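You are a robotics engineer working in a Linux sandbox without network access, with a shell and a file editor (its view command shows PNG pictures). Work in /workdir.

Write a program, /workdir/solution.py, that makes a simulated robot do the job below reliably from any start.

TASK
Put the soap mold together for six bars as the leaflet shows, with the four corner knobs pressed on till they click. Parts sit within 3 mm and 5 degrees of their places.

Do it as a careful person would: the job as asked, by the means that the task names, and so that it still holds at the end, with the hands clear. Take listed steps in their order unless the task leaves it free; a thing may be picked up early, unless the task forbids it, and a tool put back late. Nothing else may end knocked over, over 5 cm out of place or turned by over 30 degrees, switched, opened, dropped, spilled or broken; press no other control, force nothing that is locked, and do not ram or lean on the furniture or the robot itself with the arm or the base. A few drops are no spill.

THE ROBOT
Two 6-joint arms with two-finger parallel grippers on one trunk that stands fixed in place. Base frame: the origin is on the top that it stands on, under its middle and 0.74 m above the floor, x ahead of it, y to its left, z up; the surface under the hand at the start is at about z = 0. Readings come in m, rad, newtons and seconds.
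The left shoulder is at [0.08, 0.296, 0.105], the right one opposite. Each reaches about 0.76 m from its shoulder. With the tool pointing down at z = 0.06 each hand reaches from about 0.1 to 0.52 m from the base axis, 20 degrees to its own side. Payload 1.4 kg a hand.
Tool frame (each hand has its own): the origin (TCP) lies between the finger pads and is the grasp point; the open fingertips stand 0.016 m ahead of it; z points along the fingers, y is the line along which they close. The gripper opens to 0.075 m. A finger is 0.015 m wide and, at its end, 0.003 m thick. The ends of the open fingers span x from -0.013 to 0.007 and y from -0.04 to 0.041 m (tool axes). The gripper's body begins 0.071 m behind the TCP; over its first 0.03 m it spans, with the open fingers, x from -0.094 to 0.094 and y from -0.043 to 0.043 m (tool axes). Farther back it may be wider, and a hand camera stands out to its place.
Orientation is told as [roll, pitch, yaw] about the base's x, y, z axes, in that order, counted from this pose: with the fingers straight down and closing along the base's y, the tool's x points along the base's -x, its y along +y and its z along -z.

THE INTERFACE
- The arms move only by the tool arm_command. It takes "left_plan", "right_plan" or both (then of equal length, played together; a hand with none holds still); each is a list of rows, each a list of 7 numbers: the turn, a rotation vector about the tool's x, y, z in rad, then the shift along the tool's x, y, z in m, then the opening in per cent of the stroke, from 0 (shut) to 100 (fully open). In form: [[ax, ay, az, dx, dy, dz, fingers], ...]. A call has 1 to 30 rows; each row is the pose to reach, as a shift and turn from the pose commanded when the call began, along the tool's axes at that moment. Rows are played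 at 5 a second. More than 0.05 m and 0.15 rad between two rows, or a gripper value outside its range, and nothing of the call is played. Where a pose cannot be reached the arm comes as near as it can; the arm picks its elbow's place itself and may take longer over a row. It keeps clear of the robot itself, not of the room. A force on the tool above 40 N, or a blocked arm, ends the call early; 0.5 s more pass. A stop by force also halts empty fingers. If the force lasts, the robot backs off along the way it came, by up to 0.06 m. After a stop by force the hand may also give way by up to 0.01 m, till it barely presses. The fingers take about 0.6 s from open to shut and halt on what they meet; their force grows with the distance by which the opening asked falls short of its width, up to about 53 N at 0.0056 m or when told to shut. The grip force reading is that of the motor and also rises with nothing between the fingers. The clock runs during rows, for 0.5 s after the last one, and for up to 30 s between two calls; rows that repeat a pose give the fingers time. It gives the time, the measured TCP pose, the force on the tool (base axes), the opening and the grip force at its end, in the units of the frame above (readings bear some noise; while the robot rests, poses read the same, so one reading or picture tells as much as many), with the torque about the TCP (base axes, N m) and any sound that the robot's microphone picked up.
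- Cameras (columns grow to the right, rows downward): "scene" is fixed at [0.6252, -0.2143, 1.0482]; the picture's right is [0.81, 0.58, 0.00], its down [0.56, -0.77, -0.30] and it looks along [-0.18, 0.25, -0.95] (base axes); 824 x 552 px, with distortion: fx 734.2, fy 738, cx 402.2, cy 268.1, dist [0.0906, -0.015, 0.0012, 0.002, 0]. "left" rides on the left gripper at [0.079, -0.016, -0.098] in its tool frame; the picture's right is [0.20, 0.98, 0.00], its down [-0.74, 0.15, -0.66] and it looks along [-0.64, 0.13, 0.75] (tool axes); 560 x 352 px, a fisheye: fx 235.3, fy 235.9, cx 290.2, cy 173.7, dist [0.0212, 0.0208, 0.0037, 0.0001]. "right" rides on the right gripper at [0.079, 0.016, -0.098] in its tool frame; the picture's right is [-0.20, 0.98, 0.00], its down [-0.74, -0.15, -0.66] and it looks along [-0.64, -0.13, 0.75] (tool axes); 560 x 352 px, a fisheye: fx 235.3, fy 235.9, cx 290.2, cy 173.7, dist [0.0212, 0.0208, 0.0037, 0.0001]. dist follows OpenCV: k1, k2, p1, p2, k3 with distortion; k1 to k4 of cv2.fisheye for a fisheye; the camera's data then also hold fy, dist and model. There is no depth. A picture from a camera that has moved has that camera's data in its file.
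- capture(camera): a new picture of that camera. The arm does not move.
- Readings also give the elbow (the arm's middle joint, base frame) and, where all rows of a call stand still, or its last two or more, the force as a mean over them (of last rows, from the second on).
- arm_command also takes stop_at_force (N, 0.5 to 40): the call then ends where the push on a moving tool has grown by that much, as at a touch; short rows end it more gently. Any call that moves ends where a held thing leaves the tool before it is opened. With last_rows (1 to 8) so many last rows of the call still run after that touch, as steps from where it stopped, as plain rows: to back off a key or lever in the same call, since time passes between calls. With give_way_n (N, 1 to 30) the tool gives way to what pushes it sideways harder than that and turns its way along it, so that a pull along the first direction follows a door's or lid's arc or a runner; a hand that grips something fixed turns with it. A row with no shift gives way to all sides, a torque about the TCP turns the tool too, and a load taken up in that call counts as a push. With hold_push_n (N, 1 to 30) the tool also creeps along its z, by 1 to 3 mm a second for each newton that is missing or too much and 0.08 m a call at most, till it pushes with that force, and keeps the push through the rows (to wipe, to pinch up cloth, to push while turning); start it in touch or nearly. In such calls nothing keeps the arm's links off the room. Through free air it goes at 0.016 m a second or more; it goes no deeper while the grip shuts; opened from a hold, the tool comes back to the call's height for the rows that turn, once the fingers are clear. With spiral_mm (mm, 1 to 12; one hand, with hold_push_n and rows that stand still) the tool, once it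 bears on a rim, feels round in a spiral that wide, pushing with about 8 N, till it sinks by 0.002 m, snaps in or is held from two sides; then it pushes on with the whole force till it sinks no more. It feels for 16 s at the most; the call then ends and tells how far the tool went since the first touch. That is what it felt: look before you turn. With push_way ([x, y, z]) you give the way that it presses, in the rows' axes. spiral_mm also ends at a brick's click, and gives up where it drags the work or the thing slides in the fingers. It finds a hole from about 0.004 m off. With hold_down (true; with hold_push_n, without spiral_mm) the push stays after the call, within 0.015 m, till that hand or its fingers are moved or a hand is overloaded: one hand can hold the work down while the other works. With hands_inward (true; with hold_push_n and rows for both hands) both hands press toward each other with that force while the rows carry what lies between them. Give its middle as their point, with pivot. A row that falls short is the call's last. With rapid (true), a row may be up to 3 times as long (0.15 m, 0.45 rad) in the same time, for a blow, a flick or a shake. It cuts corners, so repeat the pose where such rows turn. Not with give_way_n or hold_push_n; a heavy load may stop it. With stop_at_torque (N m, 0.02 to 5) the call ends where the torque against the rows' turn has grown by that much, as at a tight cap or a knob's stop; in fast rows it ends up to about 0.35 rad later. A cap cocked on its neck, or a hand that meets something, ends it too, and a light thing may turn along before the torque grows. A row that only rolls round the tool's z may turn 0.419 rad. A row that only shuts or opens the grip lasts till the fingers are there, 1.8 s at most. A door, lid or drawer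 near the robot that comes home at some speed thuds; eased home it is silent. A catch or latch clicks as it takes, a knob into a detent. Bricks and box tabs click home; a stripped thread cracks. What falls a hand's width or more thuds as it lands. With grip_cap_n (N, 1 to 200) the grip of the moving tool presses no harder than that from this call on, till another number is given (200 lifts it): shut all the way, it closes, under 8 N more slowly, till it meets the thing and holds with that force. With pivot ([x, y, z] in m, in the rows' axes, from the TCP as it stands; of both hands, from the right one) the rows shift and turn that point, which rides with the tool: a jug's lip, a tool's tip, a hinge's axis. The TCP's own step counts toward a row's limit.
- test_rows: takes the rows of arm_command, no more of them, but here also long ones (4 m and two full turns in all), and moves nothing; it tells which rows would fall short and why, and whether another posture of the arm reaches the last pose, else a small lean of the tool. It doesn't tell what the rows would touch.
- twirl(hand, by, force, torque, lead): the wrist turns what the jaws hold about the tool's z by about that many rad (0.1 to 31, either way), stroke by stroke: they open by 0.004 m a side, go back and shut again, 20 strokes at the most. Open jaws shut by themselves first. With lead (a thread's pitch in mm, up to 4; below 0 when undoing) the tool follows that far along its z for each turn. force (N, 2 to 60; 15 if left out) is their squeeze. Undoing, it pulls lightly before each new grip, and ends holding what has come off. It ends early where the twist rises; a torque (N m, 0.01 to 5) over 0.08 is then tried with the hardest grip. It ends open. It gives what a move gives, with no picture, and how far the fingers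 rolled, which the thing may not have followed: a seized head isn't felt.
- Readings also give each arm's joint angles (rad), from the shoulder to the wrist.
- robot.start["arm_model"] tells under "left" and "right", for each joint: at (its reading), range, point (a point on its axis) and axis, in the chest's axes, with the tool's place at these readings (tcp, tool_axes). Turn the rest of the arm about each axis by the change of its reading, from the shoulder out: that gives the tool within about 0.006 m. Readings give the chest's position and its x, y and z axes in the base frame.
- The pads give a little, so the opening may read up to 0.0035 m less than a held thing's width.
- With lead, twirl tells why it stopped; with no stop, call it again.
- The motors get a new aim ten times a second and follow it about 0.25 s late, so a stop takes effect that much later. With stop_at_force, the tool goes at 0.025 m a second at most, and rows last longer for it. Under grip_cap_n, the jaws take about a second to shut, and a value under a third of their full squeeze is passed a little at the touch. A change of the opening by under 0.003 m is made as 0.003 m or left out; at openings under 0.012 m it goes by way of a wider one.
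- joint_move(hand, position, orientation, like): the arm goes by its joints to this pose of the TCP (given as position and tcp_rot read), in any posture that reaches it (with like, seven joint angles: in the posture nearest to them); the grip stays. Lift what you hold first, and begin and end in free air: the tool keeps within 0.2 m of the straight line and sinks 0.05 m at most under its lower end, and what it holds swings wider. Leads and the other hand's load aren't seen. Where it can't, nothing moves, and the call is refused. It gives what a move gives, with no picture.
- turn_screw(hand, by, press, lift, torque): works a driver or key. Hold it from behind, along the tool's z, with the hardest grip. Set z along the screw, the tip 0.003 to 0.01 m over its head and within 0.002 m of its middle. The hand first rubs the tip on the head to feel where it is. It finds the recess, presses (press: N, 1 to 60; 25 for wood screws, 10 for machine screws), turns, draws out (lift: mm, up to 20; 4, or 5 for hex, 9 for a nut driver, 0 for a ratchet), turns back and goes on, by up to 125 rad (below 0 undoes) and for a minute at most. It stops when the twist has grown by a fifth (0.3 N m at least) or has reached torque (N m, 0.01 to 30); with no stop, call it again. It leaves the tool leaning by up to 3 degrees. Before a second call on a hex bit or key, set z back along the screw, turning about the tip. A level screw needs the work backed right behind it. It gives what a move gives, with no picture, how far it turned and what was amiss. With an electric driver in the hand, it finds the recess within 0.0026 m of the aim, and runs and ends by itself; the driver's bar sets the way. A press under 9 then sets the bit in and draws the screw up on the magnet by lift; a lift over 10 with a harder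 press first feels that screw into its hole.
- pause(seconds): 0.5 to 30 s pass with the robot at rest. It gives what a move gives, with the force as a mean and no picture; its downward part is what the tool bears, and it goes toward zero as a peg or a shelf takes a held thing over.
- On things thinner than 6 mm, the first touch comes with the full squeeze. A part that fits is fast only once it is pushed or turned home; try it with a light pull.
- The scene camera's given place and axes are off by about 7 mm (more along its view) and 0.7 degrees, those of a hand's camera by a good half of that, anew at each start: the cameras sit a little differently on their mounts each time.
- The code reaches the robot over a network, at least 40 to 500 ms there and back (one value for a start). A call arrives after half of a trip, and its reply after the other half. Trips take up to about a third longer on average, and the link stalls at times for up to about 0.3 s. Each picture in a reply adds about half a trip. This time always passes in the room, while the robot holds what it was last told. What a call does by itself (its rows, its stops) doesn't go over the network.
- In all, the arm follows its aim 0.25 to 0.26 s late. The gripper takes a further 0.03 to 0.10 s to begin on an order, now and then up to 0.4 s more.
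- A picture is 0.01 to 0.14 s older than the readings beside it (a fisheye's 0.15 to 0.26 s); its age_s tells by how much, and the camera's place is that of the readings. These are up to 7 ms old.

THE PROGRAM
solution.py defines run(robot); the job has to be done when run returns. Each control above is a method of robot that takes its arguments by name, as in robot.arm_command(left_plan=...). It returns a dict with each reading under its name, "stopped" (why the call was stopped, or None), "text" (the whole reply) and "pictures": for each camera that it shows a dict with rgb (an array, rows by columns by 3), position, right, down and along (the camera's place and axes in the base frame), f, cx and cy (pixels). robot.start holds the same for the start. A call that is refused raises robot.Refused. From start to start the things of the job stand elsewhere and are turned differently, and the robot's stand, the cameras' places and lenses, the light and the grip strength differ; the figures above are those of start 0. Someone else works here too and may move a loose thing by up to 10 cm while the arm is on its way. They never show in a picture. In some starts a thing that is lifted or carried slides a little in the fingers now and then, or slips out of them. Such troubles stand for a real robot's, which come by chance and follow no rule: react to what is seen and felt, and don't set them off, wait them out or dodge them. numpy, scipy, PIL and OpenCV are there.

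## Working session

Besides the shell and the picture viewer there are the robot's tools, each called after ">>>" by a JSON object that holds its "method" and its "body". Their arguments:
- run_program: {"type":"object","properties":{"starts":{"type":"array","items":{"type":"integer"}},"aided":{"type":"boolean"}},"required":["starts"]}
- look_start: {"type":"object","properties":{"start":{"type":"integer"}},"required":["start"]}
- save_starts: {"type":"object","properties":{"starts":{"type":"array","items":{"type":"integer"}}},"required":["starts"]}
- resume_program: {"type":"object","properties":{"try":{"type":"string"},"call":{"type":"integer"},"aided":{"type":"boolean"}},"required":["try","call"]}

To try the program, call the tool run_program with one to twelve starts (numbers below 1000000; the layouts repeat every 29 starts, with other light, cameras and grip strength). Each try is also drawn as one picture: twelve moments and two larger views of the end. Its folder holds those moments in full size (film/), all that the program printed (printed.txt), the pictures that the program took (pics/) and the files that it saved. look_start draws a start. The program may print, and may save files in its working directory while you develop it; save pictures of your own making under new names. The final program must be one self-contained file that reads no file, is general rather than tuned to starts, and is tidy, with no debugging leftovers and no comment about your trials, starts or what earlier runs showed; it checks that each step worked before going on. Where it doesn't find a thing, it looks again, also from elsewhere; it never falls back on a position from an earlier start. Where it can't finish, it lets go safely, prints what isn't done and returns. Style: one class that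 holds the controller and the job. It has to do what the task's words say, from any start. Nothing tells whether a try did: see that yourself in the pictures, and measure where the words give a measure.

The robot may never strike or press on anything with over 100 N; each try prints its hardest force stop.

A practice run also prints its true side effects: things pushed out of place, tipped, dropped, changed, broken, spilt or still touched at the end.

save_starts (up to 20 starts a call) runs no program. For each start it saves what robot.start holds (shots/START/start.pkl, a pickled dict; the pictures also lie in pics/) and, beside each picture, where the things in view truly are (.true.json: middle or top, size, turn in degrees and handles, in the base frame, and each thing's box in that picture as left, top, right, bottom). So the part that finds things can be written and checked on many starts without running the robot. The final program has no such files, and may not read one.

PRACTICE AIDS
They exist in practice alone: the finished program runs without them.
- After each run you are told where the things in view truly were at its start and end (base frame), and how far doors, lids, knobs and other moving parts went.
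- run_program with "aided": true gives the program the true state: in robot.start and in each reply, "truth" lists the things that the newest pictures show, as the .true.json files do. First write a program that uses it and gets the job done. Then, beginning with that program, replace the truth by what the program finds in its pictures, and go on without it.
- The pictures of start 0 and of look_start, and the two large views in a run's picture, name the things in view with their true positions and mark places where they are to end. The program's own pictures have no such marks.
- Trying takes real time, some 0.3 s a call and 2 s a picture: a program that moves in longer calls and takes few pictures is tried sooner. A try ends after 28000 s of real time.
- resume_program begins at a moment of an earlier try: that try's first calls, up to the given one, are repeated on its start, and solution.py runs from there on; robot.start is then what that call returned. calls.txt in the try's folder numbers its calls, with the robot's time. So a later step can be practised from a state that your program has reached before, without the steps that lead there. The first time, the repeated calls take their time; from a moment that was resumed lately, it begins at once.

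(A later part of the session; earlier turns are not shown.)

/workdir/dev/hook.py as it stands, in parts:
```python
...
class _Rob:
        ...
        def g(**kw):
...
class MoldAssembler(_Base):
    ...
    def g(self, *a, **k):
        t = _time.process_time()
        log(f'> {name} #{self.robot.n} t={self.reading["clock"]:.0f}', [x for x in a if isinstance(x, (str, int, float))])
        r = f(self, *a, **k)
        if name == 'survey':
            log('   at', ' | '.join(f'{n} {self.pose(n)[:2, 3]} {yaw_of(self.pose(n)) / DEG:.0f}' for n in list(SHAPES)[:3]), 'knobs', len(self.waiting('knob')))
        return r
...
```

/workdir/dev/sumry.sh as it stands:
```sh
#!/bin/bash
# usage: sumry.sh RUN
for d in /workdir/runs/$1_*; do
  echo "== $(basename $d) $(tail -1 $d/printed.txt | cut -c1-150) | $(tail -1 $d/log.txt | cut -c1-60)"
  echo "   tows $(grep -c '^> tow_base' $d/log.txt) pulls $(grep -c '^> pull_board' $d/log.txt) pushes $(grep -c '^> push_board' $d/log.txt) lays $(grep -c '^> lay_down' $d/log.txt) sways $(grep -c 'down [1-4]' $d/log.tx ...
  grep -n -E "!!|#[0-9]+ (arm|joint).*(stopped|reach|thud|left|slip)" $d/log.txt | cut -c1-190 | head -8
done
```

>>> {"method": "run_program", "body": {"starts": [7,10,12,20,21,24,3,28,25,27], "aided": true}}

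```text
start 7: the program ran to its end; ended at 787 s after 431 calls; force stops 0; side effects: none; picture: runs/021_start7/film.png
truly, at the start (base frame, m): soap mold base middle [0.503, 0.014, 0.042], turned -4.0 degrees; long mold wall middle [0.78, 0.034, 0.035], turned 1.0 degrees; short mold wall middle [0.144, 0.133, 0.035], turned 89.0 degrees; cross divider middle [0.248, 0.131, 0.045], turned 89.0 degrees; long mold wall middle [0.779, 0.104, 0.035], turned 1.0 degrees; short mold wall middle [0.196, 0.132, 0.035], turned 89.0 degrees; cross divider middle [0.3, 0.129, 0.045], turned 89.0 degrees; long divider middle [0.779, 0.174, 0.035], turned 1.0 degrees; corner knob middle [0.105, 0.07, 0.019], turned 153.0 degrees; corner knob middle [0.217, 0.028, 0.019], turned -48.0 degrees; corner knob middle [0.121, 0.22, 0.014], turned 178.0 degrees; corner knob middle [0.35, 0.002, 0.009], turned 22.0 degrees; soap mold leaflet middle [0.487, 0.348, 0.133], turned 1.0 degrees; parts board middle [0.215, 0.086, 0.012], turned -1.0 degrees; parts board middle [0.78, 0.099, 0.012], turned 1.0 degrees
truly, at the end (base frame, m): soap mold base middle [0.452, -0.168, 0.042], turned -60.0 degrees; long mold wall middle [0.501, -0.14, 0.047], turned -60.0 degrees; short mold wall middle [0.407, -0.089, 0.047], turned 30.0 degrees; cross divider middle [0.437, -0.143, 0.057], turned 30.0 degrees; long mold wall middle [0.403, -0.196, 0.047], turned -60.0 degrees; short mold wall middle [0.497, -0.247, 0.047], turned 30.0 degrees; cross divider middle [0.466, -0.193, 0.057], turned 30.0 degrees; long divider middle [0.452, -0.167, 0.047], turned -60.0 degrees; corner knob middle [0.456, -0.062, 0.081], turned 103.0 degrees; corner knob middle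 [0.448, -0.274, 0.081], turned -105.0 degrees; corner knob middle [0.12, 0.22, 0.014], turned 177.0 degrees; corner knob middle [0.359, -0.118, 0.081], turned 8.0 degrees; parts board middle [0.213, 0.086, 0.012], turned -1.0 degrees; soap mold leaflet middle [0.487, 0.348, 0.133], turned 1.0 degrees
KeyError: 'too many mishaps'

start 10: the program ran to its end; ended at 882 s after 476 calls; force stops 0; side effects: none; picture: runs/021_start10/film.png
truly, at the start (base frame, m): soap mold base middle [0.506, -0.011, 0.042], turned 168.0 degrees; long mold wall middle [0.767, 0.018, 0.035], turned -3.0 degrees; short mold wall middle [0.153, 0.138, 0.035], turned 90.0 degrees; cross divider middle [0.257, 0.138, 0.045], turned 90.0 degrees; long mold wall middle [0.771, 0.088, 0.035], turned -3.0 degrees; short mold wall middle [0.205, 0.138, 0.035], turned 90.0 degrees; cross divider middle [0.309, 0.138, 0.045], turned 90.0 degrees; long divider middle [0.775, 0.158, 0.035], turned -3.0 degrees; corner knob middle [0.101, 0.002, 0.014], turned 13.0 degrees; corner knob middle [0.35, 0.184, 0.014], turned 43.0 degrees; corner knob middle [0.137, 0.22, 0.015], turned 87.0 degrees; corner knob middle [0.331, -0.011, 0.019], turned 58.0 degrees; soap mold leaflet middle [0.395, 0.349, 0.133], turned -1.0 degrees; parts board middle [0.225, 0.093, 0.012], turned 0.0 degrees; parts board middle [0.771, 0.083, 0.012], turned -3.0 degrees
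truly, at the end (base frame, m): soap mold base middle [0.457, -0.164, 0.042], turned 111.0 degrees; long mold wall middle [0.509, -0.144, 0.047], turned -69.0 degrees; short mold wall middle [0.424, -0.08, 0.047], turned 21.0 degrees; cross divider middle [0.446, -0.137, 0.057], turned 21.0 degrees; long mold wall middle [0.404, -0.184, 0.047], turned -69.0 degrees; short mold wall middle [0.489, -0.248, 0.047], turned 21.0 degrees; cross divider middle [0.467, -0.191, 0.057], turned 22.0 degrees; long divider middle [0.457, -0.164, 0.047], turned -69.0 degrees; corner knob middle [0.437, -0.268, 0.081], turned 133.0 degrees; corner knob middle [0.476, -0.06, 0.081], turned 43.0 degrees; corner knob middle [0.142, 0.313, 0.009], turned 99.0 degrees; corner knob middle [0.372, -0.101, 0.081], turned 52.0 degrees; soap mold leaflet middle [0.395, 0.349, 0.133], turned -1.0 degrees; parts board middle [0.226, 0.095, 0.012], turned 0.0 degrees
KeyError: 'too many mishaps'

start 12: the program ran to its end; ended at 864 s after 419 calls; force stops 0; side effects: none; picture: runs/021_start12/film.png
truly, at the start (base frame, m): soap mold base middle [0.485, -0.003, 0.042], turned 120.0 degrees; long mold wall middle [0.785, 0.03, 0.035], turned 3.0 degrees; short mold wall middle [0.153, 0.138, 0.035], turned 90.0 degrees; cross divider middle [0.257, 0.138, 0.045], turned 90.0 degrees; long mold wall middle [0.781, 0.1, 0.035], turned 3.0 degrees; short mold wall middle [0.205, 0.138, 0.035], turned 90.0 degrees; cross divider middle [0.309, 0.138, 0.045], turned 90.0 degrees; long divider middle [0.777, 0.17, 0.035], turned 3.0 degrees; corner knob middle [0.118, 0.088, 0.019], turned 108.0 degrees; corner knob middle [0.205, 0.058, 0.019], turned -160.0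 degrees; corner knob middle [0.095, 0.176, 0.009], turned 26.0 degrees; corner knob middle [0.309, 0.028, 0.019], turned 0.0 degrees; soap mold leaflet middle [0.502, 0.343, 0.133], turned -3.0 degrees; parts board middle [0.225, 0.093, 0.012], turned 0.0 degrees; parts board middle [0.781, 0.095, 0.012], turned 3.0 degrees
truly, at the end (base frame, m): soap mold base middle [0.444, -0.192, 0.042], turned 120.0 degrees; long mold wall middle [0.493, -0.164, 0.047], turned -60.0 degrees; short mold wall middle [0.4, -0.114, 0.047], turned 30.0 degrees; cross divider middle [0.43, -0.166, 0.057], turned 30.0 degrees; long mold wall middle [0.396, -0.22, 0.047], turned -60.0 degrees; short mold wall middle [0.49, -0.269, 0.047], turned 30.0 degrees; cross divider middle [0.46, -0.217, 0.057], turned 30.0 degrees; long divider middle [0.445, -0.191, 0.047], turned -59.0 degrees; corner knob middle [0.447, -0.086, 0.081], turned 59.0 degrees; corner knob middle [0.35, -0.142, 0.081], turned 153.0 degrees; corner knob middle [0.538, -0.241, 0.081], turned -98.0 degrees; corner knob middle [0.441, -0.298, 0.081], turned -53.0 degrees; soap mold leaflet middle [0.502, 0.343, 0.133], turned -3.0 degrees; parts board middle [0.224, 0.093, 0.012], turned -1.0 degrees
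The mold is put together.

start 20: the program ran to its end; ended at 661 s after 339 calls; force stops 0; side effects: none; picture: runs/021_start20/film.png
truly, at the start (base frame, m): soap mold base middle [0.514, 0.101, 0.042], turned -170.0 degrees; long mold wall middle [0.784, 0.028, 0.035], turned -8.0 degrees; short mold wall middle [0.141, 0.15, 0.035], turned 81.0 degrees; cross divider middle [0.244, 0.133, 0.045], turned 81.0 degrees; long mold wall middle [0.793, 0.097, 0.035], turned -8.0 degrees; short mold wall middle [0.192, 0.141, 0.035], turned 81.0 degrees; cross divider middle [0.295, 0.125, 0.045], turned 81.0 degrees; long divider middle [0.802, 0.166, 0.035], turned -8.0 degrees; corner knob middle [0.124, 0.063, 0.019], turned -138.0 degrees; corner knob middle [0.175, 0.033, 0.019], turned -9.0 degrees; corner knob middle [0.112, 0.209, 0.019], turned -82.0 degrees; corner knob middle [0.348, 0.079, 0.009], turned -71.0 degrees; soap mold leaflet middle [0.5, 0.343, 0.133], turned 0.0 degrees; parts board middle [0.205, 0.094, 0.012], turned -9.0 degrees; parts board middle [0.792, 0.092, 0.012], turned -8.0 degrees
truly, at the end (base frame, m): soap mold base middle [0.436, -0.183, 0.042], turned 114.0 degrees; long mold wall middle [0.487, -0.16, 0.047], turned -66.0 degrees; short mold wall middle [0.399, -0.1, 0.047], turned 24.0 degrees; cross divider middle [0.425, -0.156, 0.057], turned 23.0 degrees; long mold wall middle [0.384, -0.205, 0.047], turned -66.0 degrees; short mold wall middle [0.472, -0.265, 0.047], turned 24.0 degrees; cross divider middle [0.447, -0.209, 0.057], turned 24.0 degrees; long divider middle [0.436, -0.183, 0.047], turned -66.0 degrees; corner knob middle [0.124, 0.063, 0.019], turned -138.0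 degrees; corner knob middle [0.175, 0.033, 0.019], turned -9.0 degrees; corner knob middle [0.112, 0.209, 0.019], turned -82.0 degrees; corner knob middle [0.348, 0.079, 0.009], turned -71.0 degrees; soap mold leaflet middle [0.5, 0.343, 0.133], turned 0.0 degrees; parts board middle [0.205, 0.094, 0.012], turned -9.0 degrees
KeyError: 'too many mishaps'

start 21: the program ran to its end; ended at 993 s after 492 calls; force stops 0; side effects: none; picture: runs/021_start21/film.png
truly, at the start (base frame, m): soap mold base middle [0.503, 0.062, 0.042], turned 57.0 degrees; long mold wall middle [0.762, 0.024, 0.035], turned -8.0 degrees; short mold wall middle [0.17, 0.137, 0.035], turned 92.0 degrees; cross divider middle [0.274, 0.14, 0.045], turned 92.0 degrees; long mold wall middle [0.772, 0.093, 0.035], turned -8.0 degrees; short mold wall middle [0.222, 0.138, 0.035], turned 92.0 degrees; cross divider middle [0.326, 0.142, 0.045], turned 92.0 degrees; long divider middle [0.781, 0.162, 0.035], turned -8.0 degrees; corner knob middle [0.218, 0.045, 0.019], turned -80.0 degrees; corner knob middle [0.118, 0.215, 0.014], turned -67.0 degrees; corner knob middle [0.123, 0.016, 0.015], turned 121.0 degrees; corner knob middle [0.33, 0.032, 0.019], turned 2.0 degrees; parts board middle [0.243, 0.094, 0.012], turned 2.0 degrees; soap mold leaflet middle [0.489, 0.341, 0.133], turned 0.0 degrees
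truly, at the end (base frame, m): soap mold base middle [0.437, -0.133, 0.042], turned 118.0 degrees; long mold wall middle [0.488, -0.107, 0.047], turned -62.0 degrees; short mold wall middle [0.396, -0.053, 0.047], turned 28.0 degrees; cross divider middle [0.424, -0.107, 0.057], turned 28.0 degrees; long mold wall middle [0.388, -0.159, 0.047], turned -62.0 degrees; short mold wall middle [0.48, -0.212, 0.047], turned 28.0 degrees; cross divider middle [0.451, -0.159, 0.057], turned 27.0 degrees; long divider middle [0.438, -0.133, 0.047], turned -62.0 degrees; corner knob middle [0.43, -0.239, 0.081], turned -130.0 degrees; corner knob middle [0.529, -0.186, 0.081], turned 78.0 degrees; corner knob middle [0.346, -0.079, 0.081], turned -88.0 degrees; corner knob middle [0.445, -0.027, 0.081], turned -4.0 degrees; soap mold leaflet middle [0.489, 0.341, 0.133], turned 0.0 degrees; parts board middle [0.244, 0.094, 0.012], turned 2.0 degrees
The mold is put together.

start 24: the program ran to its end; ended at 1038 s after 459 calls; force stops 0; side effects: none; picture: runs/021_start24/film.png
truly, at the start (base frame, m): soap mold base middle [0.497, 0.051, 0.042], turned -14.0 degrees; long mold wall middle [0.781, 0.019, 0.035], turned -1.0 degrees; short mold wall middle [0.153, 0.138, 0.035], turned 90.0 degrees; cross divider middle [0.257, 0.138, 0.045], turned 90.0 degrees; long mold wall middle [0.783, 0.089, 0.035], turned -1.0 degrees; short mold wall middle [0.205, 0.138, 0.035], turned 90.0 degrees; cross divider middle [0.309, 0.138, 0.045], turned 90.0 degrees; long divider middle [0.784, 0.159, 0.035], turned -1.0 degrees; corner knob middle [0.121, 0.023, 0.019], turned 162.0 degrees; corner knob middle [0.101, 0.171, 0.014], turned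 -155.0 degrees; corner knob middle [0.285, 0.041, 0.019], turned 0.0 degrees; corner knob middle [0.329, -0.011, 0.019], turned -119.0 degrees; soap mold leaflet middle [0.524, 0.344, 0.133], turned -2.0 degrees; parts board middle [0.225, 0.093, 0.012], turned 0.0 degrees; parts board middle [0.783, 0.084, 0.012], turned -1.0 degrees
truly, at the end (base frame, m): soap mold base middle [0.398, -0.193, 0.042], turned -33.0 degrees; long mold wall middle [0.368, -0.241, 0.047], turned -33.0 degrees; short mold wall middle [0.322, -0.144, 0.047], turned 57.0 degrees; cross divider middle [0.374, -0.177, 0.057], turned 57.0 degrees; long mold wall middle [0.429, -0.146, 0.047], turned -33.0 degrees; short mold wall middle [0.474, -0.243, 0.047], turned 57.0 degrees; cross divider middle [0.423, -0.21, 0.057], turned 57.0 degrees; long divider middle [0.398, -0.194, 0.047], turned -33.0 degrees; corner knob middle [0.443, -0.289, 0.081], turned 78.0 degrees; corner knob middle [0.504, -0.195, 0.081], turned 0.0 degrees; corner knob middle [0.352, -0.097, 0.081], turned -21.0 degrees; corner knob middle [0.292, -0.192, 0.081], turned -146.0 degrees; parts board middle [0.223, 0.093, 0.012], turned -1.0 degrees; soap mold leaflet middle [0.524, 0.344, 0.133], turned -2.0 degrees
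The mold is put together.

start 3: the program ran to its end; ended at 1040 s after 455 calls; force stops 0; side effects: none; picture: runs/021_start3/film.png
truly, at the start (base frame, m): soap mold base middle [0.486, 0.03, 0.042], turned -173.0 degrees; long mold wall middle [0.78, 0.02, 0.035], turned 12.0 degrees; short mold wall middle [0.153, 0.138, 0.035], turned 90.0 degrees; cross divider middle [0.257, 0.138, 0.045], turned 90.0 degrees; long mold wall middle [0.765, 0.088, 0.035], turned 12.0 degrees; short mold wall middle [0.205, 0.138, 0.035], turned 90.0 degrees; cross divider middle [0.309, 0.138, 0.045], turned 90.0 degrees; long divider middle [0.751, 0.157, 0.035], turned 12.0 degrees; corner knob middle [0.094, 0.158, 0.009], turned 162.0 degrees; corner knob middle [0.101, 0.077, 0.014], turned -115.0 degrees; corner knob middle [0.122, 0.009, 0.019], turned -9.0 degrees; corner knob middle [0.309, 0.028, 0.019], turned 0.0 degrees; soap mold leaflet middle [0.521, 0.348, 0.133], turned 0.0 degrees; parts board middle [0.225, 0.093, 0.012], turned 0.0 degrees; parts board middle [0.766, 0.084, 0.012], turned 12.0 degrees
truly, at the end (base frame, m): soap mold base middle [0.463, -0.155, 0.042], turned 131.0 degrees; long mold wall middle [0.506, -0.119, 0.047], turned -50.0 degrees; short mold wall middle [0.404, -0.086, 0.047], turned 41.0 degrees; cross divider middle [0.445, -0.133, 0.057], turned 40.0 degrees; long mold wall middle [0.421, -0.192, 0.047], turned -49.0 degrees; short mold wall middle [0.522, -0.224, 0.047], turned 41.0 degrees; cross divider middle [0.482, -0.178, 0.057], turned 41.0 degrees; long divider middle [0.464, -0.156, 0.047], turned -50.0 degrees; corner knob middle [0.564, -0.187, 0.081], turned 96.0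 degrees; corner knob middle [0.447, -0.05, 0.081], turned -160.0 degrees; corner knob middle [0.362, -0.123, 0.081], turned -66.0 degrees; corner knob middle [0.479, -0.26, 0.081], turned -31.0 degrees; parts board middle [0.225, 0.094, 0.012], turned 0.0 degrees; soap mold leaflet middle [0.521, 0.348, 0.133], turned 0.0 degrees
The mold is put together.

start 28: the program ran to its end; ended at 1157 s after 514 calls; force stops 0; side effects: none; picture: runs/021_start28/film.png
truly, at the start (base frame, m): soap mold base middle [0.515, 0.019, 0.042], turned 105.0 degrees; long mold wall middle [0.789, 0.024, 0.035], turned 12.0 degrees; short mold wall middle [0.16, 0.139, 0.035], turned 89.0 degrees; cross divider middle [0.263, 0.137, 0.045], turned 89.0 degrees; long mold wall middle [0.774, 0.092, 0.035], turned 12.0 degrees; short mold wall middle [0.212, 0.138, 0.035], turned 89.0 degrees; cross divider middle [0.315, 0.136, 0.045], turned 89.0 degrees; long divider middle [0.76, 0.161, 0.035], turned 12.0 degrees; corner knob middle [0.336, -0.008, 0.019], turned 155.0 degrees; corner knob middle [0.209, 0.028, 0.019], turned -1.0 degrees; corner knob middle [0.354, 0.127, 0.015], turned 24.0 degrees; corner knob middle [0.16, 0.222, 0.015], turned -95.0 degrees; soap mold leaflet middle [0.495, 0.343, 0.133], turned 0.0 degrees; parts board middle [0.231, 0.093, 0.012], turned -1.0 degrees; parts board middle [0.776, 0.088, 0.012], turned 12.0 degrees
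truly, at the end (base frame, m): soap mold base middle [0.442, -0.178, 0.042], turned 117.0 degrees; long mold wall middle [0.493, -0.152, 0.047], turned -63.0 degrees; short mold wall middle [0.401, -0.098, 0.047], turned 27.0 degrees; cross divider middle [0.43, -0.152, 0.057], turned 27.0 degrees; long mold wall middle [0.392, -0.204, 0.047], turned -63.0 degrees; short mold wall middle [0.484, -0.259, 0.047], turned 27.0 degrees; cross divider middle [0.456, -0.204, 0.057], turned 28.0 degrees; long divider middle [0.443, -0.178, 0.047], turned -63.0 degrees; corner knob middle [0.351, -0.124, 0.081], turned 129.0 degrees; corner knob middle [0.434, -0.284, 0.081], turned -75.0 degrees; corner knob middle [0.451, -0.073, 0.081], turned -74.0 degrees; corner knob middle [0.533, -0.233, 0.081], turned -171.0 degrees; soap mold leaflet middle [0.495, 0.343, 0.133], turned 0.0 degrees; parts board middle [0.23, 0.093, 0.012], turned -1.0 degrees
The mold is put together.

start 25: the program ran to its end; ended at 750 s after 395 calls; force stops 0; side effects: none; picture: runs/021_start25/film.png
truly, at the start (base frame, m): soap mold base middle [0.423, 0.22, 0.042], turned -92.0 degrees; long mold wall middle [0.332, -0.087, 0.035], turned -87.0 degrees; short mold wall middle [0.438, 0.547, 0.035], turned 0.0 degrees; cross divider middle [0.438, 0.443, 0.045], turned 0.0 degrees; long mold wall middle [0.402, -0.084, 0.035], turned -87.0 degrees; short mold wall middle [0.438, 0.495, 0.035], turned 0.0 degrees; cross divider middle [0.438, 0.391, 0.045], turned 0.0 degrees; long divider middle [0.472, -0.081, 0.035], turned -87.0 degrees; corner knob middle [0.437, 0.598, 0.015], turned -63.0 degrees; corner knob middle [0.337, 0.535, 0.019], turned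 -29.0 degrees; corner knob middle [0.328, 0.443, 0.019], turned -90.0 degrees; corner knob middle [0.328, 0.391, 0.019], turned -90.0 degrees; teal washcloth middle [0.355, -0.28, 0.023], its own corners [[0.35, -0.289, 0.003], [0.463, -0.302, 0.005], [0.404, -0.333, 0.036], [0.226, -0.307, 0.003]], 26% lying open; parts board middle [0.397, -0.084, 0.012], turned -87.0 degrees; parts board middle [0.393, 0.475, 0.012], turned -90.0 degrees
truly, at the end (base frame, m): soap mold base middle [0.423, 0.204, 0.042], turned -99.0 degrees; long mold wall middle [0.368, 0.212, 0.047], turned -99.0 degrees; short mold wall middle [0.437, 0.293, 0.047], turned -9.0 degrees; cross divider middle [0.427, 0.232, 0.057], turned -9.0 degrees; long mold wall middle [0.479, 0.194, 0.047], turned -99.0 degrees; short mold wall middle [0.409, 0.114, 0.047], turned -9.0 degrees; cross divider middle [0.419, 0.174, 0.057], turned -9.0 degrees; long divider middle [0.423, 0.203, 0.047], turned -99.0 degrees; corner knob middle [0.464, 0.106, 0.081], turned 139.0 degrees; corner knob middle [0.353, 0.123, 0.081], turned -99.0 degrees; corner knob middle [0.381, 0.301, 0.081], turned -104.0 degrees; corner knob middle [0.492, 0.284, 0.081], turned -111.0 degrees; teal washcloth middle [0.354, -0.279, 0.022], its own corners [[0.35, -0.289, 0.003], [0.465, -0.301, 0.006], [0.389, -0.334, 0.033], [0.226, -0.307, 0.003]], 28% lying open; parts board middle [0.393, 0.475, 0.012], turned -90.0 degrees; parts board middle [0.396, -0.084, 0.012], turned -88.0 degrees
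The mold is put together.

start 27: the program ran to its end; ended at 127 s after 62 calls; force stops 0; side effects: none; picture: runs/021_start27/film.png
truly, at the start (base frame, m): soap mold base middle [0.504, 0.017, 0.042], turned -111.0 degrees; long mold wall middle [0.769, 0.04, 0.035], turned 3.0 degrees; short mold wall middle [0.153, 0.138, 0.035], turned 90.0 degrees; cross divider middle [0.257, 0.138, 0.045], turned 90.0 degrees; long mold wall middle [0.765, 0.11, 0.035], turned 3.0 degrees; short mold wall middle [0.205, 0.138, 0.035], turned 90.0 degrees; cross divider middle [0.309, 0.138, 0.045], turned 90.0 degrees; long divider middle [0.762, 0.18, 0.035], turned 3.0 degrees; corner knob middle [0.206, 0.223, 0.014], turned 171.0 degrees; corner knob middle [0.125, 0.012, 0.019], turned 84.0 degrees; corner knob middle [0.102, 0.1, 0.015], turned 71.0 degrees; corner knob middle [0.333, 0.012, 0.019], turned 150.0 degrees; soap mold leaflet middle [0.516, 0.349, 0.133], turned -1.0 degrees; parts board middle [0.225, 0.093, 0.012], turned 0.0 degrees; parts board middle [0.766, 0.105, 0.012], turned 3.0 degrees
truly, at the end (base frame, m): soap mold base middle [0.438, -0.136, 0.042], turned -55.0 degrees; long mold wall middle [0.659, 0.031, 0.035], turned -8.0 degrees; short mold wall middle [0.151, 0.138, 0.035], turned 89.0 degrees; cross divider middle [0.255, 0.136, 0.045], turned 89.0 degrees; long mold wall middle [0.58, 0.15, 0.013], turned -9.0 degrees; short mold wall middle [0.203, 0.137, 0.035], turned 88.0 degrees; cross divider middle [0.307, 0.135, 0.045], turned 89.0 degrees; long divider middle [0.679, 0.17, 0.035], turned -9.0 degrees; corner knob middle [0.206, 0.223, 0.014], turned 171.0 degrees; corner knob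 middle [0.121, 0.013, 0.019], turned 82.0 degrees; corner knob middle [0.099, 0.101, 0.015], turned 70.0 degrees; corner knob middle [0.328, 0.008, 0.019], turned 148.0 degrees; parts board middle [0.667, 0.096, 0.012], turned -9.0 degrees; soap mold leaflet middle [0.516, 0.349, 0.133], turned -1.0 degrees; parts board middle [0.222, 0.092, 0.012], turned -2.0 degrees; teal washcloth middle [0.98, 0.055, 0.023], its own corners [[0.989, 0.05, 0.003], [1.002, 0.163, 0.005], [1.033, 0.104, 0.036], [1.007, -0.074, 0.003]], 26% lying open
KeyError: 'plate lost'
```

```bash
cd /workdir; dev/sumry.sh 021
```

```text
== 021_start10 KeyError: 'too many mishaps' | rss 262 calls 476 clock 879.9 cpu 112.834020028
   tows 1 pulls 1 pushes 1 lays 2 sways 7 press 20 16 16  ends 0.4 -1.1 0.3 -0.8 0.5 0.4 0.5 0.7  0.5 
389:!! mishap the knob 0 is not where it was expected
401:!! mishap the left hand has not arrived
413:   #450 arm_command None ["left hand out of reach, approached as far as the arm can: row 14 (row 14: the arm would meet the robot's body; short by 0.009 m and 0.035 rad)"]
414:!! mishap the left arm was stopped: it cannot go there
417:   #455 arm_command None ['left hand out of reach, approached as far as the arm can: row 5 (row 5: joint 4 at its end (1 is at the shoulder); short by 0.006 m and 0.0 rad)']
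418:!! mishap the left arm was stopped: it cannot go there
430:   #464 arm_command None ["left hand out of reach, approached as far as the arm can: row 24 (row 24: the arm would meet the robot's body; short by 0.007 m and 0.035 rad)"]
431:!! mishap the left arm was stopped: it cannot go there
== 021_start12 The mold is put together. | rss 261 calls 419 clock 863.5 cpu 97.897025433
   tows 1 pulls 1 pushes 1 lays 1 sways 2 press 20 16 16 12  ends 0.6 0.3  -0.8 0.2 1.1 0.9 0.2 -0.3 -0.2 -0.2 
== 021_start20 KeyError: 'too many mishaps' | rss 265 calls 339 clock 642.3 cpu 90.638758141
   tows 2 pulls 1 pushes 7 lays 0 sways 7 press  ends 0.2 0.2 -0.3 -0.6 -0.1 0.9 0.3 
291:!! mishap the left hand cannot reach its goal
303:!! mishap the left hand cannot reach its goal
315:!! mishap the left hand cannot reach its goal
327:!! mishap the left hand cannot reach its goal
339:!! mishap the left hand cannot reach its goal
351:!! mishap the left hand cannot reach its goal
== 021_start21 The mold is put together. | rss 265 calls 492 clock 980.9 cpu 120.89192663
   tows 1 pulls 1 pushes 5 lays 2 sways 5 press 20 24 20 24  ends 0.3 -0.6 -0.1 -0.6 -0.2 0.6 0.7 0.4 -0.5 0.3 -0.9 
383:!! mishap the left hand does not get at the knob 3
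442:!! mishap the right hand cannot reach its goal
454:!! mishap the right hand cannot reach its goal
466:!! mishap the right hand cannot reach its goal
478:!! mishap the right hand cannot reach its goal
== 021_start24 The mold is put together. | rss 265 calls 459 clock 1036.8 cpu 108.83354738
   tows 2 pulls 1 pushes 1 lays 1 sways 8 press 20 20 16 16  ends  0.5 -0.2 -0.2 -0.2 1.1 0.8 0.5 -0.2 -0.4 -0.2 
== 021_start25 The mold is put together. | rss 259 calls 395 clock 749.5 cpu 89.351176233
   tows 1 pulls 0 pushes 0 lays 1 sways 2 press 20 24 20 20  ends 1.2 -0.4 -0.7 -0.7 0.3 0.6 0.6 -0.2 0.2 -0.3 -0.3 
== 021_start27 KeyError: 'plate lost' | rss 262 calls 62 clock 125.6 cpu 24.950550481
   tows 1 pulls 1 pushes 0 lays 0 sways 0 press  ends 
49:   #57 arm_command stopped in row 5 (left hand): the held thing left the tool; the commanded pose is now the measured one []
50:!! mishap the left arm was stopped: stopped in row 5 (left hand): the held thing left the tool; the commanded pose is now the measured one
== 021_start28 The mold is put together. | rss 264 calls 514 clock 1156.6 cpu 115.234098771
   tows 2 pulls 1 pushes 1 lays 2 sways 13 press 20 20 12 12  ends 0.4 -0.4 0.3 0.2  0.9 0.5 0.6 0.1 0.5  
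418:   #455 arm_command None ["left hand out of reach, approached as far as the arm can: row 3 (row 3: the arm would meet the robot's body; short by 0.005 m and 0.0 rad)"]
420:   #457 arm_command None ["left hand out of reach, approached as far as the arm can: row 1 (row 1: the arm would meet the robot's body; short by 0.007 m and 0.0 rad)"]
421:!! mishap the left arm was stopped: it cannot go there
== 021_start3 The mold is put together. | rss 264 calls 455 clock 1039.5 cpu 107.590582482
   tows 1 pulls 1 pushes 1 lays 2 sways 4 press 20 16 20 16  ends 0.9 -0.5 -0.5 -0.4 -0.6 0.9 0.4 0.8 0.2 0.7 0.4 
306:!! mishap the knob 1 is not where it was expected
== 021_start7 KeyError: 'too many mishaps' | rss 261 calls 431 clock 785.4 cpu 94.542628945
   tows 1 pulls 1 pushes 1 lays 0 sways 6 press 12 16 20  ends 0.8 0.5 -0.5 -0.4 -0.5 0.3 0.3 0.6 0.3 0.2 
360:   #401 arm_command None ["right hand out of reach, approached as far as the arm can: row 1 (row 1: the arm would meet the robot's body; short by 0.003 m and 0.0 rad)"]
361:!! mishap the right arm was stopped: it cannot go there
365:   #406 arm_command stopped in row 2 (right hand): the arm was blocked (hand on the robot's body); the commanded pose is now the measured one []
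366:!! mishap the right arm was stopped: stopped in row 2 (right hand): the arm was blocked (hand on the robot's body); the commanded pose is now the measured one
370:   #411 arm_command None ["right hand out of reach, approached as far as the arm can: row 1 (row 1: the arm would meet the robot's body; short by 0.009 m and 0.0 rad)"]
371:!! mishap the right arm was stopped: it cannot go there
375:   #416 arm_command None ["right hand out of reach, approached as far as the arm can: row 1 (row 1: the arm would meet the robot's body; short by 0.011 m and 0.0 rad)"]
376:!! mishap the right arm was stopped: it cannot go there
```

```bash
cd /workdir; tail -32 runs/021_start27/log.txt | cut -c1-220; tail -14 runs/021_start27/trace.txt; grep -o -E "^[0-9]+ [a-z]+|long mold wall[^|]*" runs/021_start27/truth.txt | tail -22 | tr '\n' ' '; ls runs/021_start27
```

```text
> survey #43 t=99 []
  #45 t=104 scene: base=0.73/422
  #45 t=104 scene: long_board=0.87/329 long_wall_0=0.94/101 long_wall_1=0.94/108 long_divider_2=0.95/121
  #45 t=104 scene: short_board=0.87/297 short_wall_0=0.90/64 short_wall_1=0.91/63 cross_divider_2=0.89/74 cross_divider_3=0.90/72
  #45 t=104 scene: leaflet=0.96/218
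   at base [ 0.425 -0.137] 125 | long board [0.655 0.096] -9 | short board [0.207 0.091] -2 knobs 4
> fit_plate #45 t=104 ['long wall']
> reach_for #45 t=104 ['left', 'long wall 1', 0.034, 0.055]
  #47 t=111 left camera: long_wall_1=0.79/127 long_board=0.70/200 long_wall_0=0.87/115 long_divider_2=0.89/183
  #49 t=113 left camera: long_wall_1=0.82/142 long_board=0.73/245 long_wall_0=0.81/148 long_divider_2=0.81/178
     reach miss [-0.1  0.2 -0.3]
  #56 t=123 left camera: long_wall_1=0.93/96
> insert #56 t=123 ['left', 'long wall 1', 0.054]
   #57 arm_command stopped in row 5 (left hand): the held thing left the tool; the commanded pose is now the measured one []
!! mishap the left arm was stopped: stopped in row 5 (left hand): the held thing left the tool; the commanded pose is now the measured one
    ~~~~~~~~~~~^^^^^^^^^^^^^^^^^^^^^^^^^^^^^^^^^^^^^^^^^^^^^^^^^^^^^^^^^^^^^^    ~~~~~~~~~^^^^^^^^^^^^^^^^^^^^^^^^^^^^^^^^^^^^^^^^^
> withdraw #59 t=126 ['left']
Traceback (most recent call last):
  File "solution.py", line 1962, in run
    m.run()
    ~~~~~^^
  File "solution.py", line 1850, in run
    self.withdraw(hand)
    ~~~~~~~~~~~~~^^^^^^
  File "solution.py", line 1950, in g
    r = f(self, *a, **k)
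  File "solution.py", line 1812, in withdraw
    if part[:-2] in PLATES: raise KeyError('plate lost')
                            ^^^^^^^^^^^^^^^^^^^^^^^^^^^^
KeyError: 'plate lost'

rss 262 calls 62 clock 125.6 cpu 24.950550481
40 94.4 left [0.6023, 0.1786, 0.0604] [-0.051, -0.847, -0.096] [-2.5, -0.4, 0.0] 0.003
41 95.4 left [0.6024, 0.1787, 0.0605] [-0.049, -0.848, -0.096] [-0.7, 0.0, 0.0] 0.003
42 97.1 left [0.6024, 0.1787, 0.0605] [-0.049, -0.848, -0.098] [0.1, -0.1, -0.1] 0.03
43 98.9 left [0.6016, 0.1789, 0.1056] [-0.047, -0.84, -0.098] [-0.5, -0.7, -1.5] 0.03
44 103.8 left [0.2512, 0.2589, 0.3608] [0.0, -0.943, -0.211] [1.8, 0.8, 1.8] 0.03
46 110.6 left [0.6227, 0.1048, 0.1152] [-0.072, -0.904, -0.077] [-1.6, 0.8, -1.4] 0.0338
48 112.7 left [0.6211, 0.104, 0.0899] [-0.08, -0.908, -0.072] [3.4, -1.1, 2.5] 0.0338
50 114.8 left [0.6218, 0.1037, 0.0729] [-0.096, -0.916, -0.058] [0.6, -0.1, 0.3] 0.0338
51 116.1 left [0.621, 0.1032, 0.0601] [-0.101, -0.911, -0.058] [1.2, -0.1, 1.0] 0.0338
52 118.3 left [0.6205, 0.1033, 0.0587] [-0.096, -0.906, -0.06] [-2.6, 0.5, 0.5] 0.0053
53 119.4 left [0.6207, 0.1038, 0.059] [-0.096, -0.906, -0.06] [0.0, -0.4, -0.4] 0.0053
54 121.4 left [0.6176, 0.1052, 0.0728] [-0.085, -0.881, -0.068] [0.7, 0.1, -0.3] 0.0053
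55 123.1 left [0.6151, 0.1064, 0.1191] [-0.077, -0.86, -0.077] [-1.6, 1.5, -3.1] 0.0053
57 125.6 left [0.562, 0.1249, 0.1415] [-0.071, -0.85, -0.08] [-0.7, -0.6, 0.0] 0.0
long mold wall [0.669, 0.1, 0.035] -8.0 0  49 left long mold wall [0.659, 0.031, 0.035] -8.0 0  long mold wall [0.669, 0.1, 0.035] -8.0 0  56 left long mold wall [0.659, 0.031, 0.035] -8.0 0  long mold wall [0.662, 0.102, 0.093] -9.0 3  58 scene long mold wall [0.659, 0.031, 0.035] -8.0 0  long mold wall [0.58, 0.15, 0.013] -9.0 90  59 left long mold wall [0.659, 0.031, 0.035] -8.0 0  long mold wall [0.58, 0.15, 0.013] -9.0 90  60 scene long mold wall [0.659, 0.031, 0.035] -8.0 0  long mold wall [0.58, 0.15, 0.013] -9.0 90  61 left long mold wall [0.659, 0.031, 0.035] -8.0 0  long mold wall [0.58, 0.15, 0.013] -9.0 90  62 right long mold wall [0.659, 0.031, 0.035] -8.0 0  long mold wall [0.58, 0.15, 0.013] -9.0 90  calls.txt
fail_left.jpg
fail_right.jpg
fail_scene.jpg
film
film.png
log.txt
m058_scene.jpg
m059_left.jpg
o003.jpg
o006.jpg
o007.jpg
o010.jpg
o012.jpg
o024.jpg
o027.jpg
o029.jpg
o035.jpg
o037.jpg
o039.jpg
o045.jpg
o047.jpg
o049.jpg
o056.jpg
pic_003.pkl
pic_006.pkl
pic_007.pkl
pic_010.pkl
pic_012.pkl
pic_024.pkl
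pic_027.pkl
pic_029.pkl
pic_035.pkl
pic_037.pkl
pic_039.pkl
pic_045.pkl
pic_047.pkl
pic_049.pkl
pic_056.pkl
pics
printed.txt
solution.py
state_003.pkl
state_006.pkl
state_007.pkl
state_010.pkl
state_012.pkl
state_024.pkl
state_027.pkl
state_029.pkl
state_035.pkl
state_037.pkl
state_039.pkl
state_045.pkl
state_047.pkl
state_049.pkl
state_056.pkl
trace.txt
truth.txt
```

```bash
cd /workdir; ls runs/021_start27/pics | tr '\n' ' '; python3 - <<'EOF'
import cv2,numpy as np,glob
d='/workdir/runs/021_start27/'
f=sorted(glob.glob(d+'pics/*_scene.png'));g=sorted(glob.glob(d+'pics/*_left.png'))
a=cv2.imread(f[-1]);b=cv2.imread(g[-1])
b=cv2.resize(b,(int(560*552/352),552))
cv2.imwrite('/tmp/v.png',np.hstack([a,b]))
EOF
sed -n 352,400p runs/021_start7/log.txt | grep -v "~~~" | cut -c1-200; awk '$1>=396' runs/021_start7/trace.txt | head -24
```

```text
000_left.json 000_left.png 000_right.json 000_right.png 000_scene.json 000_scene.png 004_left.json 004_left.png 008_right.json 008_right.png 009_scene.json 009_scene.png 013_right.json 013_right.png 015_right.json 015_right.png 031_scene.json 031_scene.png 035_left.json 035_left.png 037_left.json 037_left.png 045_left.json 045_left.png 047_left.json 047_left.png 050_left.json 050_left.png 058_scene.json 058_scene.png 061_left.json 061_left.png 063_left.json 063_left.png 071_left.json 071_left.png 074_scene.json 074_scene.png 075_left.json 075_left.png 076_scene.json 076_scene.png 077_left.json 077_left.png 078_right.json 078_right.png   #392 t=752 right camera: short_board=0.73/233
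     rests 0/8:-1 88/15:3 88/15:-0 88/15:-3 88/15:2 88/15:8 88/15:-1 32/15:16
  #392 t=752 right camera: knob_2=0.67/115
   knob plan knob 2 0 None [0.129 0.219 0.015] [0.054 0.422 0.905]
  #394 t=756 right camera: knob_2=0.61/115 short_board=0.64/356
> reach_for #394 t=756 ['right', 'knob 2', 0.046, 0.05]
  #396 t=758 right camera: knob_2=0.60/114 short_board=0.63/354
  #398 t=760 right camera: knob_2=0.75/118
   #401 arm_command None ["right hand out of reach, approached as far as the arm can: row 1 (row 1: the arm would meet the robot's body; short by 0.003 m and 0.0 rad)"]
!! mishap the right arm was stopped: it cannot go there
> withdraw #403 t=764 ['left']
> withdraw #403 t=764 ['right']
   #406 arm_command stopped in row 2 (right hand): the arm was blocked (hand on the robot's body); the commanded pose is now the measured one []
!! mishap the right arm was stopped: stopped in row 2 (right hand): the arm was blocked (hand on the robot's body); the commanded pose is now the measured one
> withdraw #408 t=769 ['left']
> withdraw #408 t=769 ['right']
   #411 arm_command None ["right hand out of reach, approached as far as the arm can: row 1 (row 1: the arm would meet the robot's body; short by 0.009 m and 0.0 rad)"]
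!! mishap the right arm was stopped: it cannot go there
> withdraw #413 t=773 ['left']
> withdraw #413 t=773 ['right']
   #416 arm_command None ["right hand out of reach, approached as far as the arm can: row 1 (row 1: the arm would meet the robot's body; short by 0.011 m and 0.0 rad)"]
!! mishap the right arm was stopped: it cannot go there
> withdraw #418 t=777 ['left']
> withdraw #418 t=777 ['right']
   #421 arm_command None ["right hand out of reach, approached as far as the arm can: row 1 (row 1: the arm would meet the robot's body; short by 0.011 m and 0.0 rad)"]
!! mishap the right arm was stopped: it cannot go there
> withdraw #423 t=781 ['left']
> withdraw #423 t=781 ['right']
   #426 arm_command None ["right hand out of reach, approached as far as the arm can: row 1 (row 1: the arm would meet the robot's body; short by 0.01 m and 0.0 rad)"]
!! mishap the right arm was stopped: it cannot go there
Traceback (most recent call last):
  File "solution.py", line 1850, in run
    self.withdraw(hand)
  File "solution.py", line 1950, in g
    r = f(self, *a, **k)
  File "solution.py", line 1817, in withdraw
    self.rise(hand, max(0.15 - self.pose(hand)[Z, 3], 0))
  File "solution.py", line 1163, in rise
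    self.glide(hand, goals[np.argmax(self.ease(hand, goals) > min(0.05, self.ease(hand, pose)))], step)
  File "solution.py", line 1145, in glide
397 760.2 right [0.1399, 0.1948, 0.0542] [0.337, -0.586, 1.672] [-2.1, -6.5, -0.4] 0.0455
399 762.1 right [0.1329, 0.1976, 0.0364] [0.323, -0.586, 1.688] [0.0, 0.5, 0.9] 0.0455
400 763.4 right [0.1326, 0.1984, 0.0332] [0.327, -0.578, 1.682] [-0.3, -9.7, 2.4] 0.0455
401 764.3 right [0.1332, 0.1994, 0.0308] [0.325, -0.578, 1.681] [0.5, -3.0, 2.1] 0.0455
404 766.1 right [0.1331, 0.1994, 0.0308] [0.325, -0.578, 1.681] [0.5, -2.6, 1.5] 0.0455
405 767.7 right [0.1389, 0.2009, 0.0269] [0.313, -0.578, 1.677] [2.2, -0.4, 0.9] 0.0593
406 768.7 right [0.1411, 0.2008, 0.0269] [0.307, -0.578, 1.678] [0.4, 0.7, -0.4] 0.0596
409 770.5 right [0.141, 0.2007, 0.0268] [0.307, -0.578, 1.678] [0.3, 0.9, 0.6] 0.0596
410 772.1 right [0.1463, 0.2019, 0.0263] [0.292, -0.581, 1.676] [2.2, 2.0, 0.4] 0.0736
411 773.0 right [0.1466, 0.2016, 0.0263] [0.292, -0.579, 1.674] [-1.2, -7.3, -2.8] 0.0734
414 774.8 right [0.1464, 0.2016, 0.0265] [0.292, -0.579, 1.674] [0.7, -0.4, -0.4] 0.0736
415 776.2 right [0.1463, 0.2016, 0.0265] [0.292, -0.579, 1.674] [-0.3, -0.8, -1.8] 0.0736
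416 777.1 right [0.1463, 0.2016, 0.0266] [0.292, -0.579, 1.674] [0.0, -0.8, -1.3] 0.0736
419 778.9 right [0.1463, 0.2016, 0.0266] [0.292, -0.579, 1.674] [0.3, 0.5, -1.8] 0.0736
420 780.4 right [0.1463, 0.2016, 0.0266] [0.292, -0.579, 1.674] [0.8, -0.5, -2.2] 0.0736
421 781.3 right [0.1463, 0.2016, 0.0266] [0.292, -0.579, 1.674] [1.0, -0.7, -1.0] 0.0736
424 783.0 right [0.1463, 0.2016, 0.0266] [0.292, -0.579, 1.674] [1.2, -0.8, -0.6] 0.0736
425 784.5 right [0.1463, 0.2016, 0.0266] [0.292, -0.579, 1.674] [1.5, -1.0, -0.7] 0.0736
426 785.4 right [0.1463, 0.2016, 0.0266] [0.292, -0.579, 1.674] [1.2, -0.9, -1.6] 0.0736
```

View /tmp/v.png

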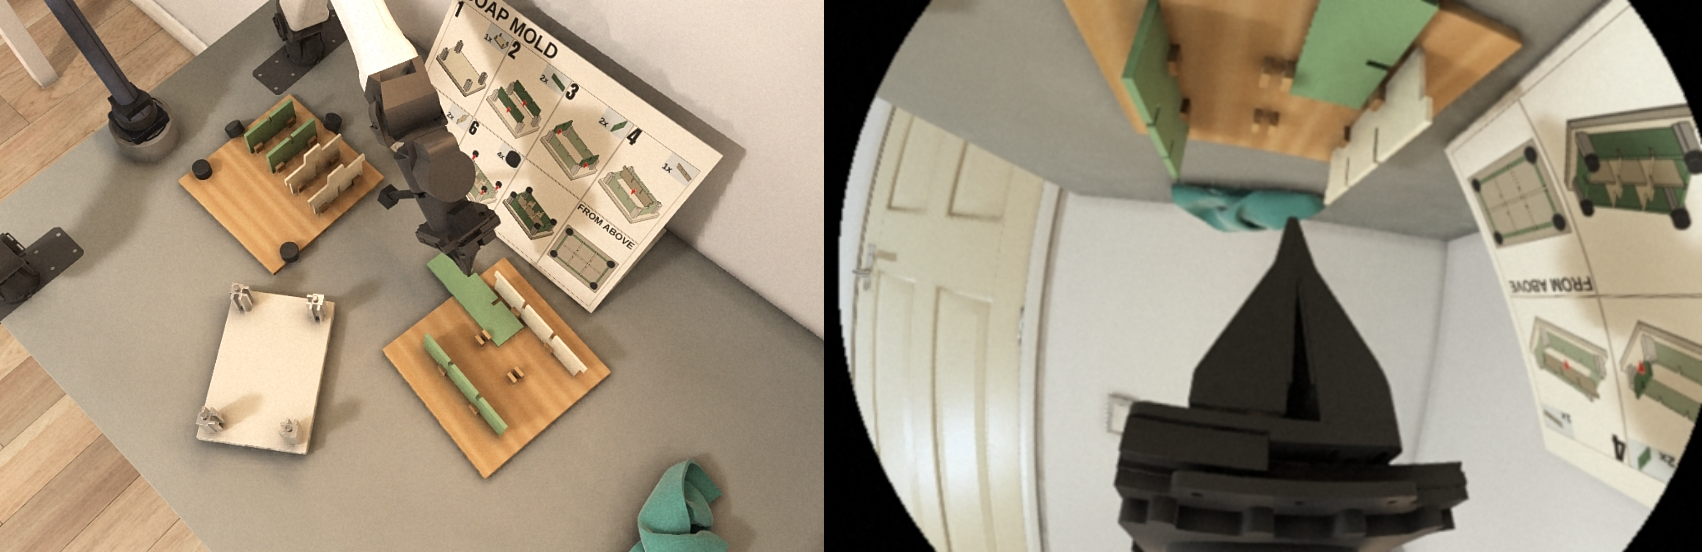

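```bash
cd /workdir; grep -E "push|at base|mishap" runs/021_start20/log.txt | tail -8 | cut -c1-200; grep -E "  push|mishap" runs/021_start21/log.txt | cut -c1-200; grep -E "^> push_board" -B3 runs/021_start2[01]/log.txt | grep -E "at base|push_board" | cut -c1-200 | head -30 | tail -8; sed -n 372,384p runs/021_start21/log.txt | cut -c1-200; sed -n 384,440p runs/021_start10/log.txt | grep -v -E "~~~|scene:|withdraw" | cut -c1-200
```

```text
   push [0.019 0.048 0.   ] -0.2 left [34.826 39.986] -0.05930014516458543 [0. 0.]
!! mishap the left hand cannot reach its goal
    self.push_board()
  File "solution.py", line 1462, in push_board
    self.mishap_hook()
  File "solution.py", line 1938, in mishap_hook
    if self.mishaps > MAX_MISHAPS: raise KeyError('too many mishaps')
KeyError: 'too many mishaps'
   push [0.133 0.009 0.   ] 0.09 left [14.892 45.006] 0.1923379921873337 [0. 0.]
!! mishap the left hand does not get at the knob 3
   push [ 0.004  0.035 -0.   ] -1.96 right [ 9.979 24.994] -0.5969807217342966 [0. 0.]
!! mishap the right hand cannot reach its goal
   push [ 0.004  0.035 -0.   ] -1.96 right [ 9.998 24.994] -0.5971469305561734 [0. 0.]
!! mishap the right hand cannot reach its goal
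   push [ 0.004  0.035 -0.   ] -1.96 right [10.017 24.994] -0.5972407037191285 [0. 0.]
!! mishap the right hand cannot reach its goal
   push [ 0.004  0.035 -0.   ] -1.99 right [10.033 29.994] -0.6243127448138917 [0. 0.]
!! mishap the right hand cannot reach its goal
runs/021_start21/log.txt-   at base [ 0.428 -0.137] 116 | long board [0.774 0.06 ] -10 | short board [0.24  0.097] 1 knobs 0
runs/021_start21/log.txt:> push_board #484 t=981 []
runs/021_start21/log.txt-   at base [ 0.428 -0.137] 116 | long board [0.774 0.06 ] -10 | short board [0.24  0.097] 1 knobs 0
runs/021_start21/log.txt:> push_board #486 t=981 []
runs/021_start21/log.txt-   at base [ 0.428 -0.137] 116 | long board [0.774 0.06 ] -10 | short board [0.24  0.097] 1 knobs 0
runs/021_start21/log.txt:> push_board #488 t=981 []
runs/021_start21/log.txt-   at base [ 0.428 -0.137] 116 | long board [0.774 0.06 ] -10 | short board [0.24  0.097] 1 knobs 0
runs/021_start21/log.txt:> push_board #490 t=981 []
  #411 t=825 right camera: short_board=0.75/193
     rests 0/8:8 88/15:4 88/15:4 88/15:5 88/15:-1 88/15:4 88/15:3 0/18:-1 88/25:-7 88/25:-2 88/25:1 88/25:-4 88/25:-2 88/25:-3 32/15:5 32/15:-2
  #411 t=825 right camera: knob_3=0.52/90
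     face 1.04 36.649178 [ 0.52 -0.62  0.59]
   knob plan knob 3 0 None [0.116 0.222 0.009] [ 0. -0.  1.]
  #415 t=840 left camera: knob_3=0.60/108 base=0.75/92 short_board=0.74/306
     face 1.01 32.17831 [-0.15 -0.05  0.99]
> reach_for #415 t=840 ['left', 'knob 3', 0.046, 0.05]
  #417 t=842 left camera: knob_3=0.62/112 base=0.77/89 short_board=0.75/282
  #419 t=844 left camera: knob_3=0.63/128
     reach miss [-3.1 -0.2  2.9]
!! mishap the left hand does not get at the knob 3
    self.reach_for(hand, part, grip, gap, height)    r = f(self, *a, **k)
> fit_knob #429 t=802 []
> inspect #429 t=802 ['knob 0']
  #432 t=812 right camera: short_board=0.67/357
     rests 0/8:-7 88/15:-5 88/15:-8 88/15:-6 88/15:-6 88/15:-8 88/15:-6 0/18:-6 88/25:-1 88/25:-3 88/25:-4 88/25:-4 88/25:0 88/25:-4 32/15:2
  #432 t=812 right camera: knob_0=0.40/85
!! mishap the knob 0 is not where it was expected
  File "solution.py", line 1950, in g    name = self.next_knob()
> survey #437 t=819 []
   at base [ 0.459 -0.159] 112 | long board [0.778 0.086] -4 | short board [0.224 0.098] 1 knobs 1
> fit_knob #440 t=827 []
> inspect #440 t=827 ['knob 0']
!! mishap the left hand has not arrived
> survey #446 t=838 []
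   at base [ 0.459 -0.159] 112 | long board [0.778 0.086] -4 | short board [0.224 0.098] 1 knobs 1
> fit_knob #449 t=844 []
> inspect #449 t=844 ['knob 0']
   #450 arm_command None ["left hand out of reach, approached as far as the arm can: row 14 (row 14: the arm would meet the robot's body; short by 0.009 m and 0.035 rad)"]
!! mishap the left arm was stopped: it cannot go there
   #455 arm_command None ['left hand out of reach, approached as far as the arm can: row 5 (row 5: joint 4 at its end (1 is at the shoulder); short by 0.006 m and 0.0 rad)']
!! mishap the left arm was stopped: it cannot go there
> survey #460 t=857 []
   at base [ 0.459 -0.159] 112 | long board [0.778 0.086] -4 | short board [0.224 0.098] 1 knobs 1
> fit_knob #463 t=863 []
> inspect #463 t=863 ['knob 0']
   #464 arm_command None ["left hand out of reach, approached as far as the arm can: row 24 (row 24: the arm would meet the robot's body; short by 0.007 m and 0.035 rad)"]
!! mishap the left arm was stopped: it cannot go there
> survey #469 t=874 []
   at base [ 0.459 -0.159] 112 | long board [0.778 0.086] -4 | short board [0.224 0.098] 1 knobs 1
```

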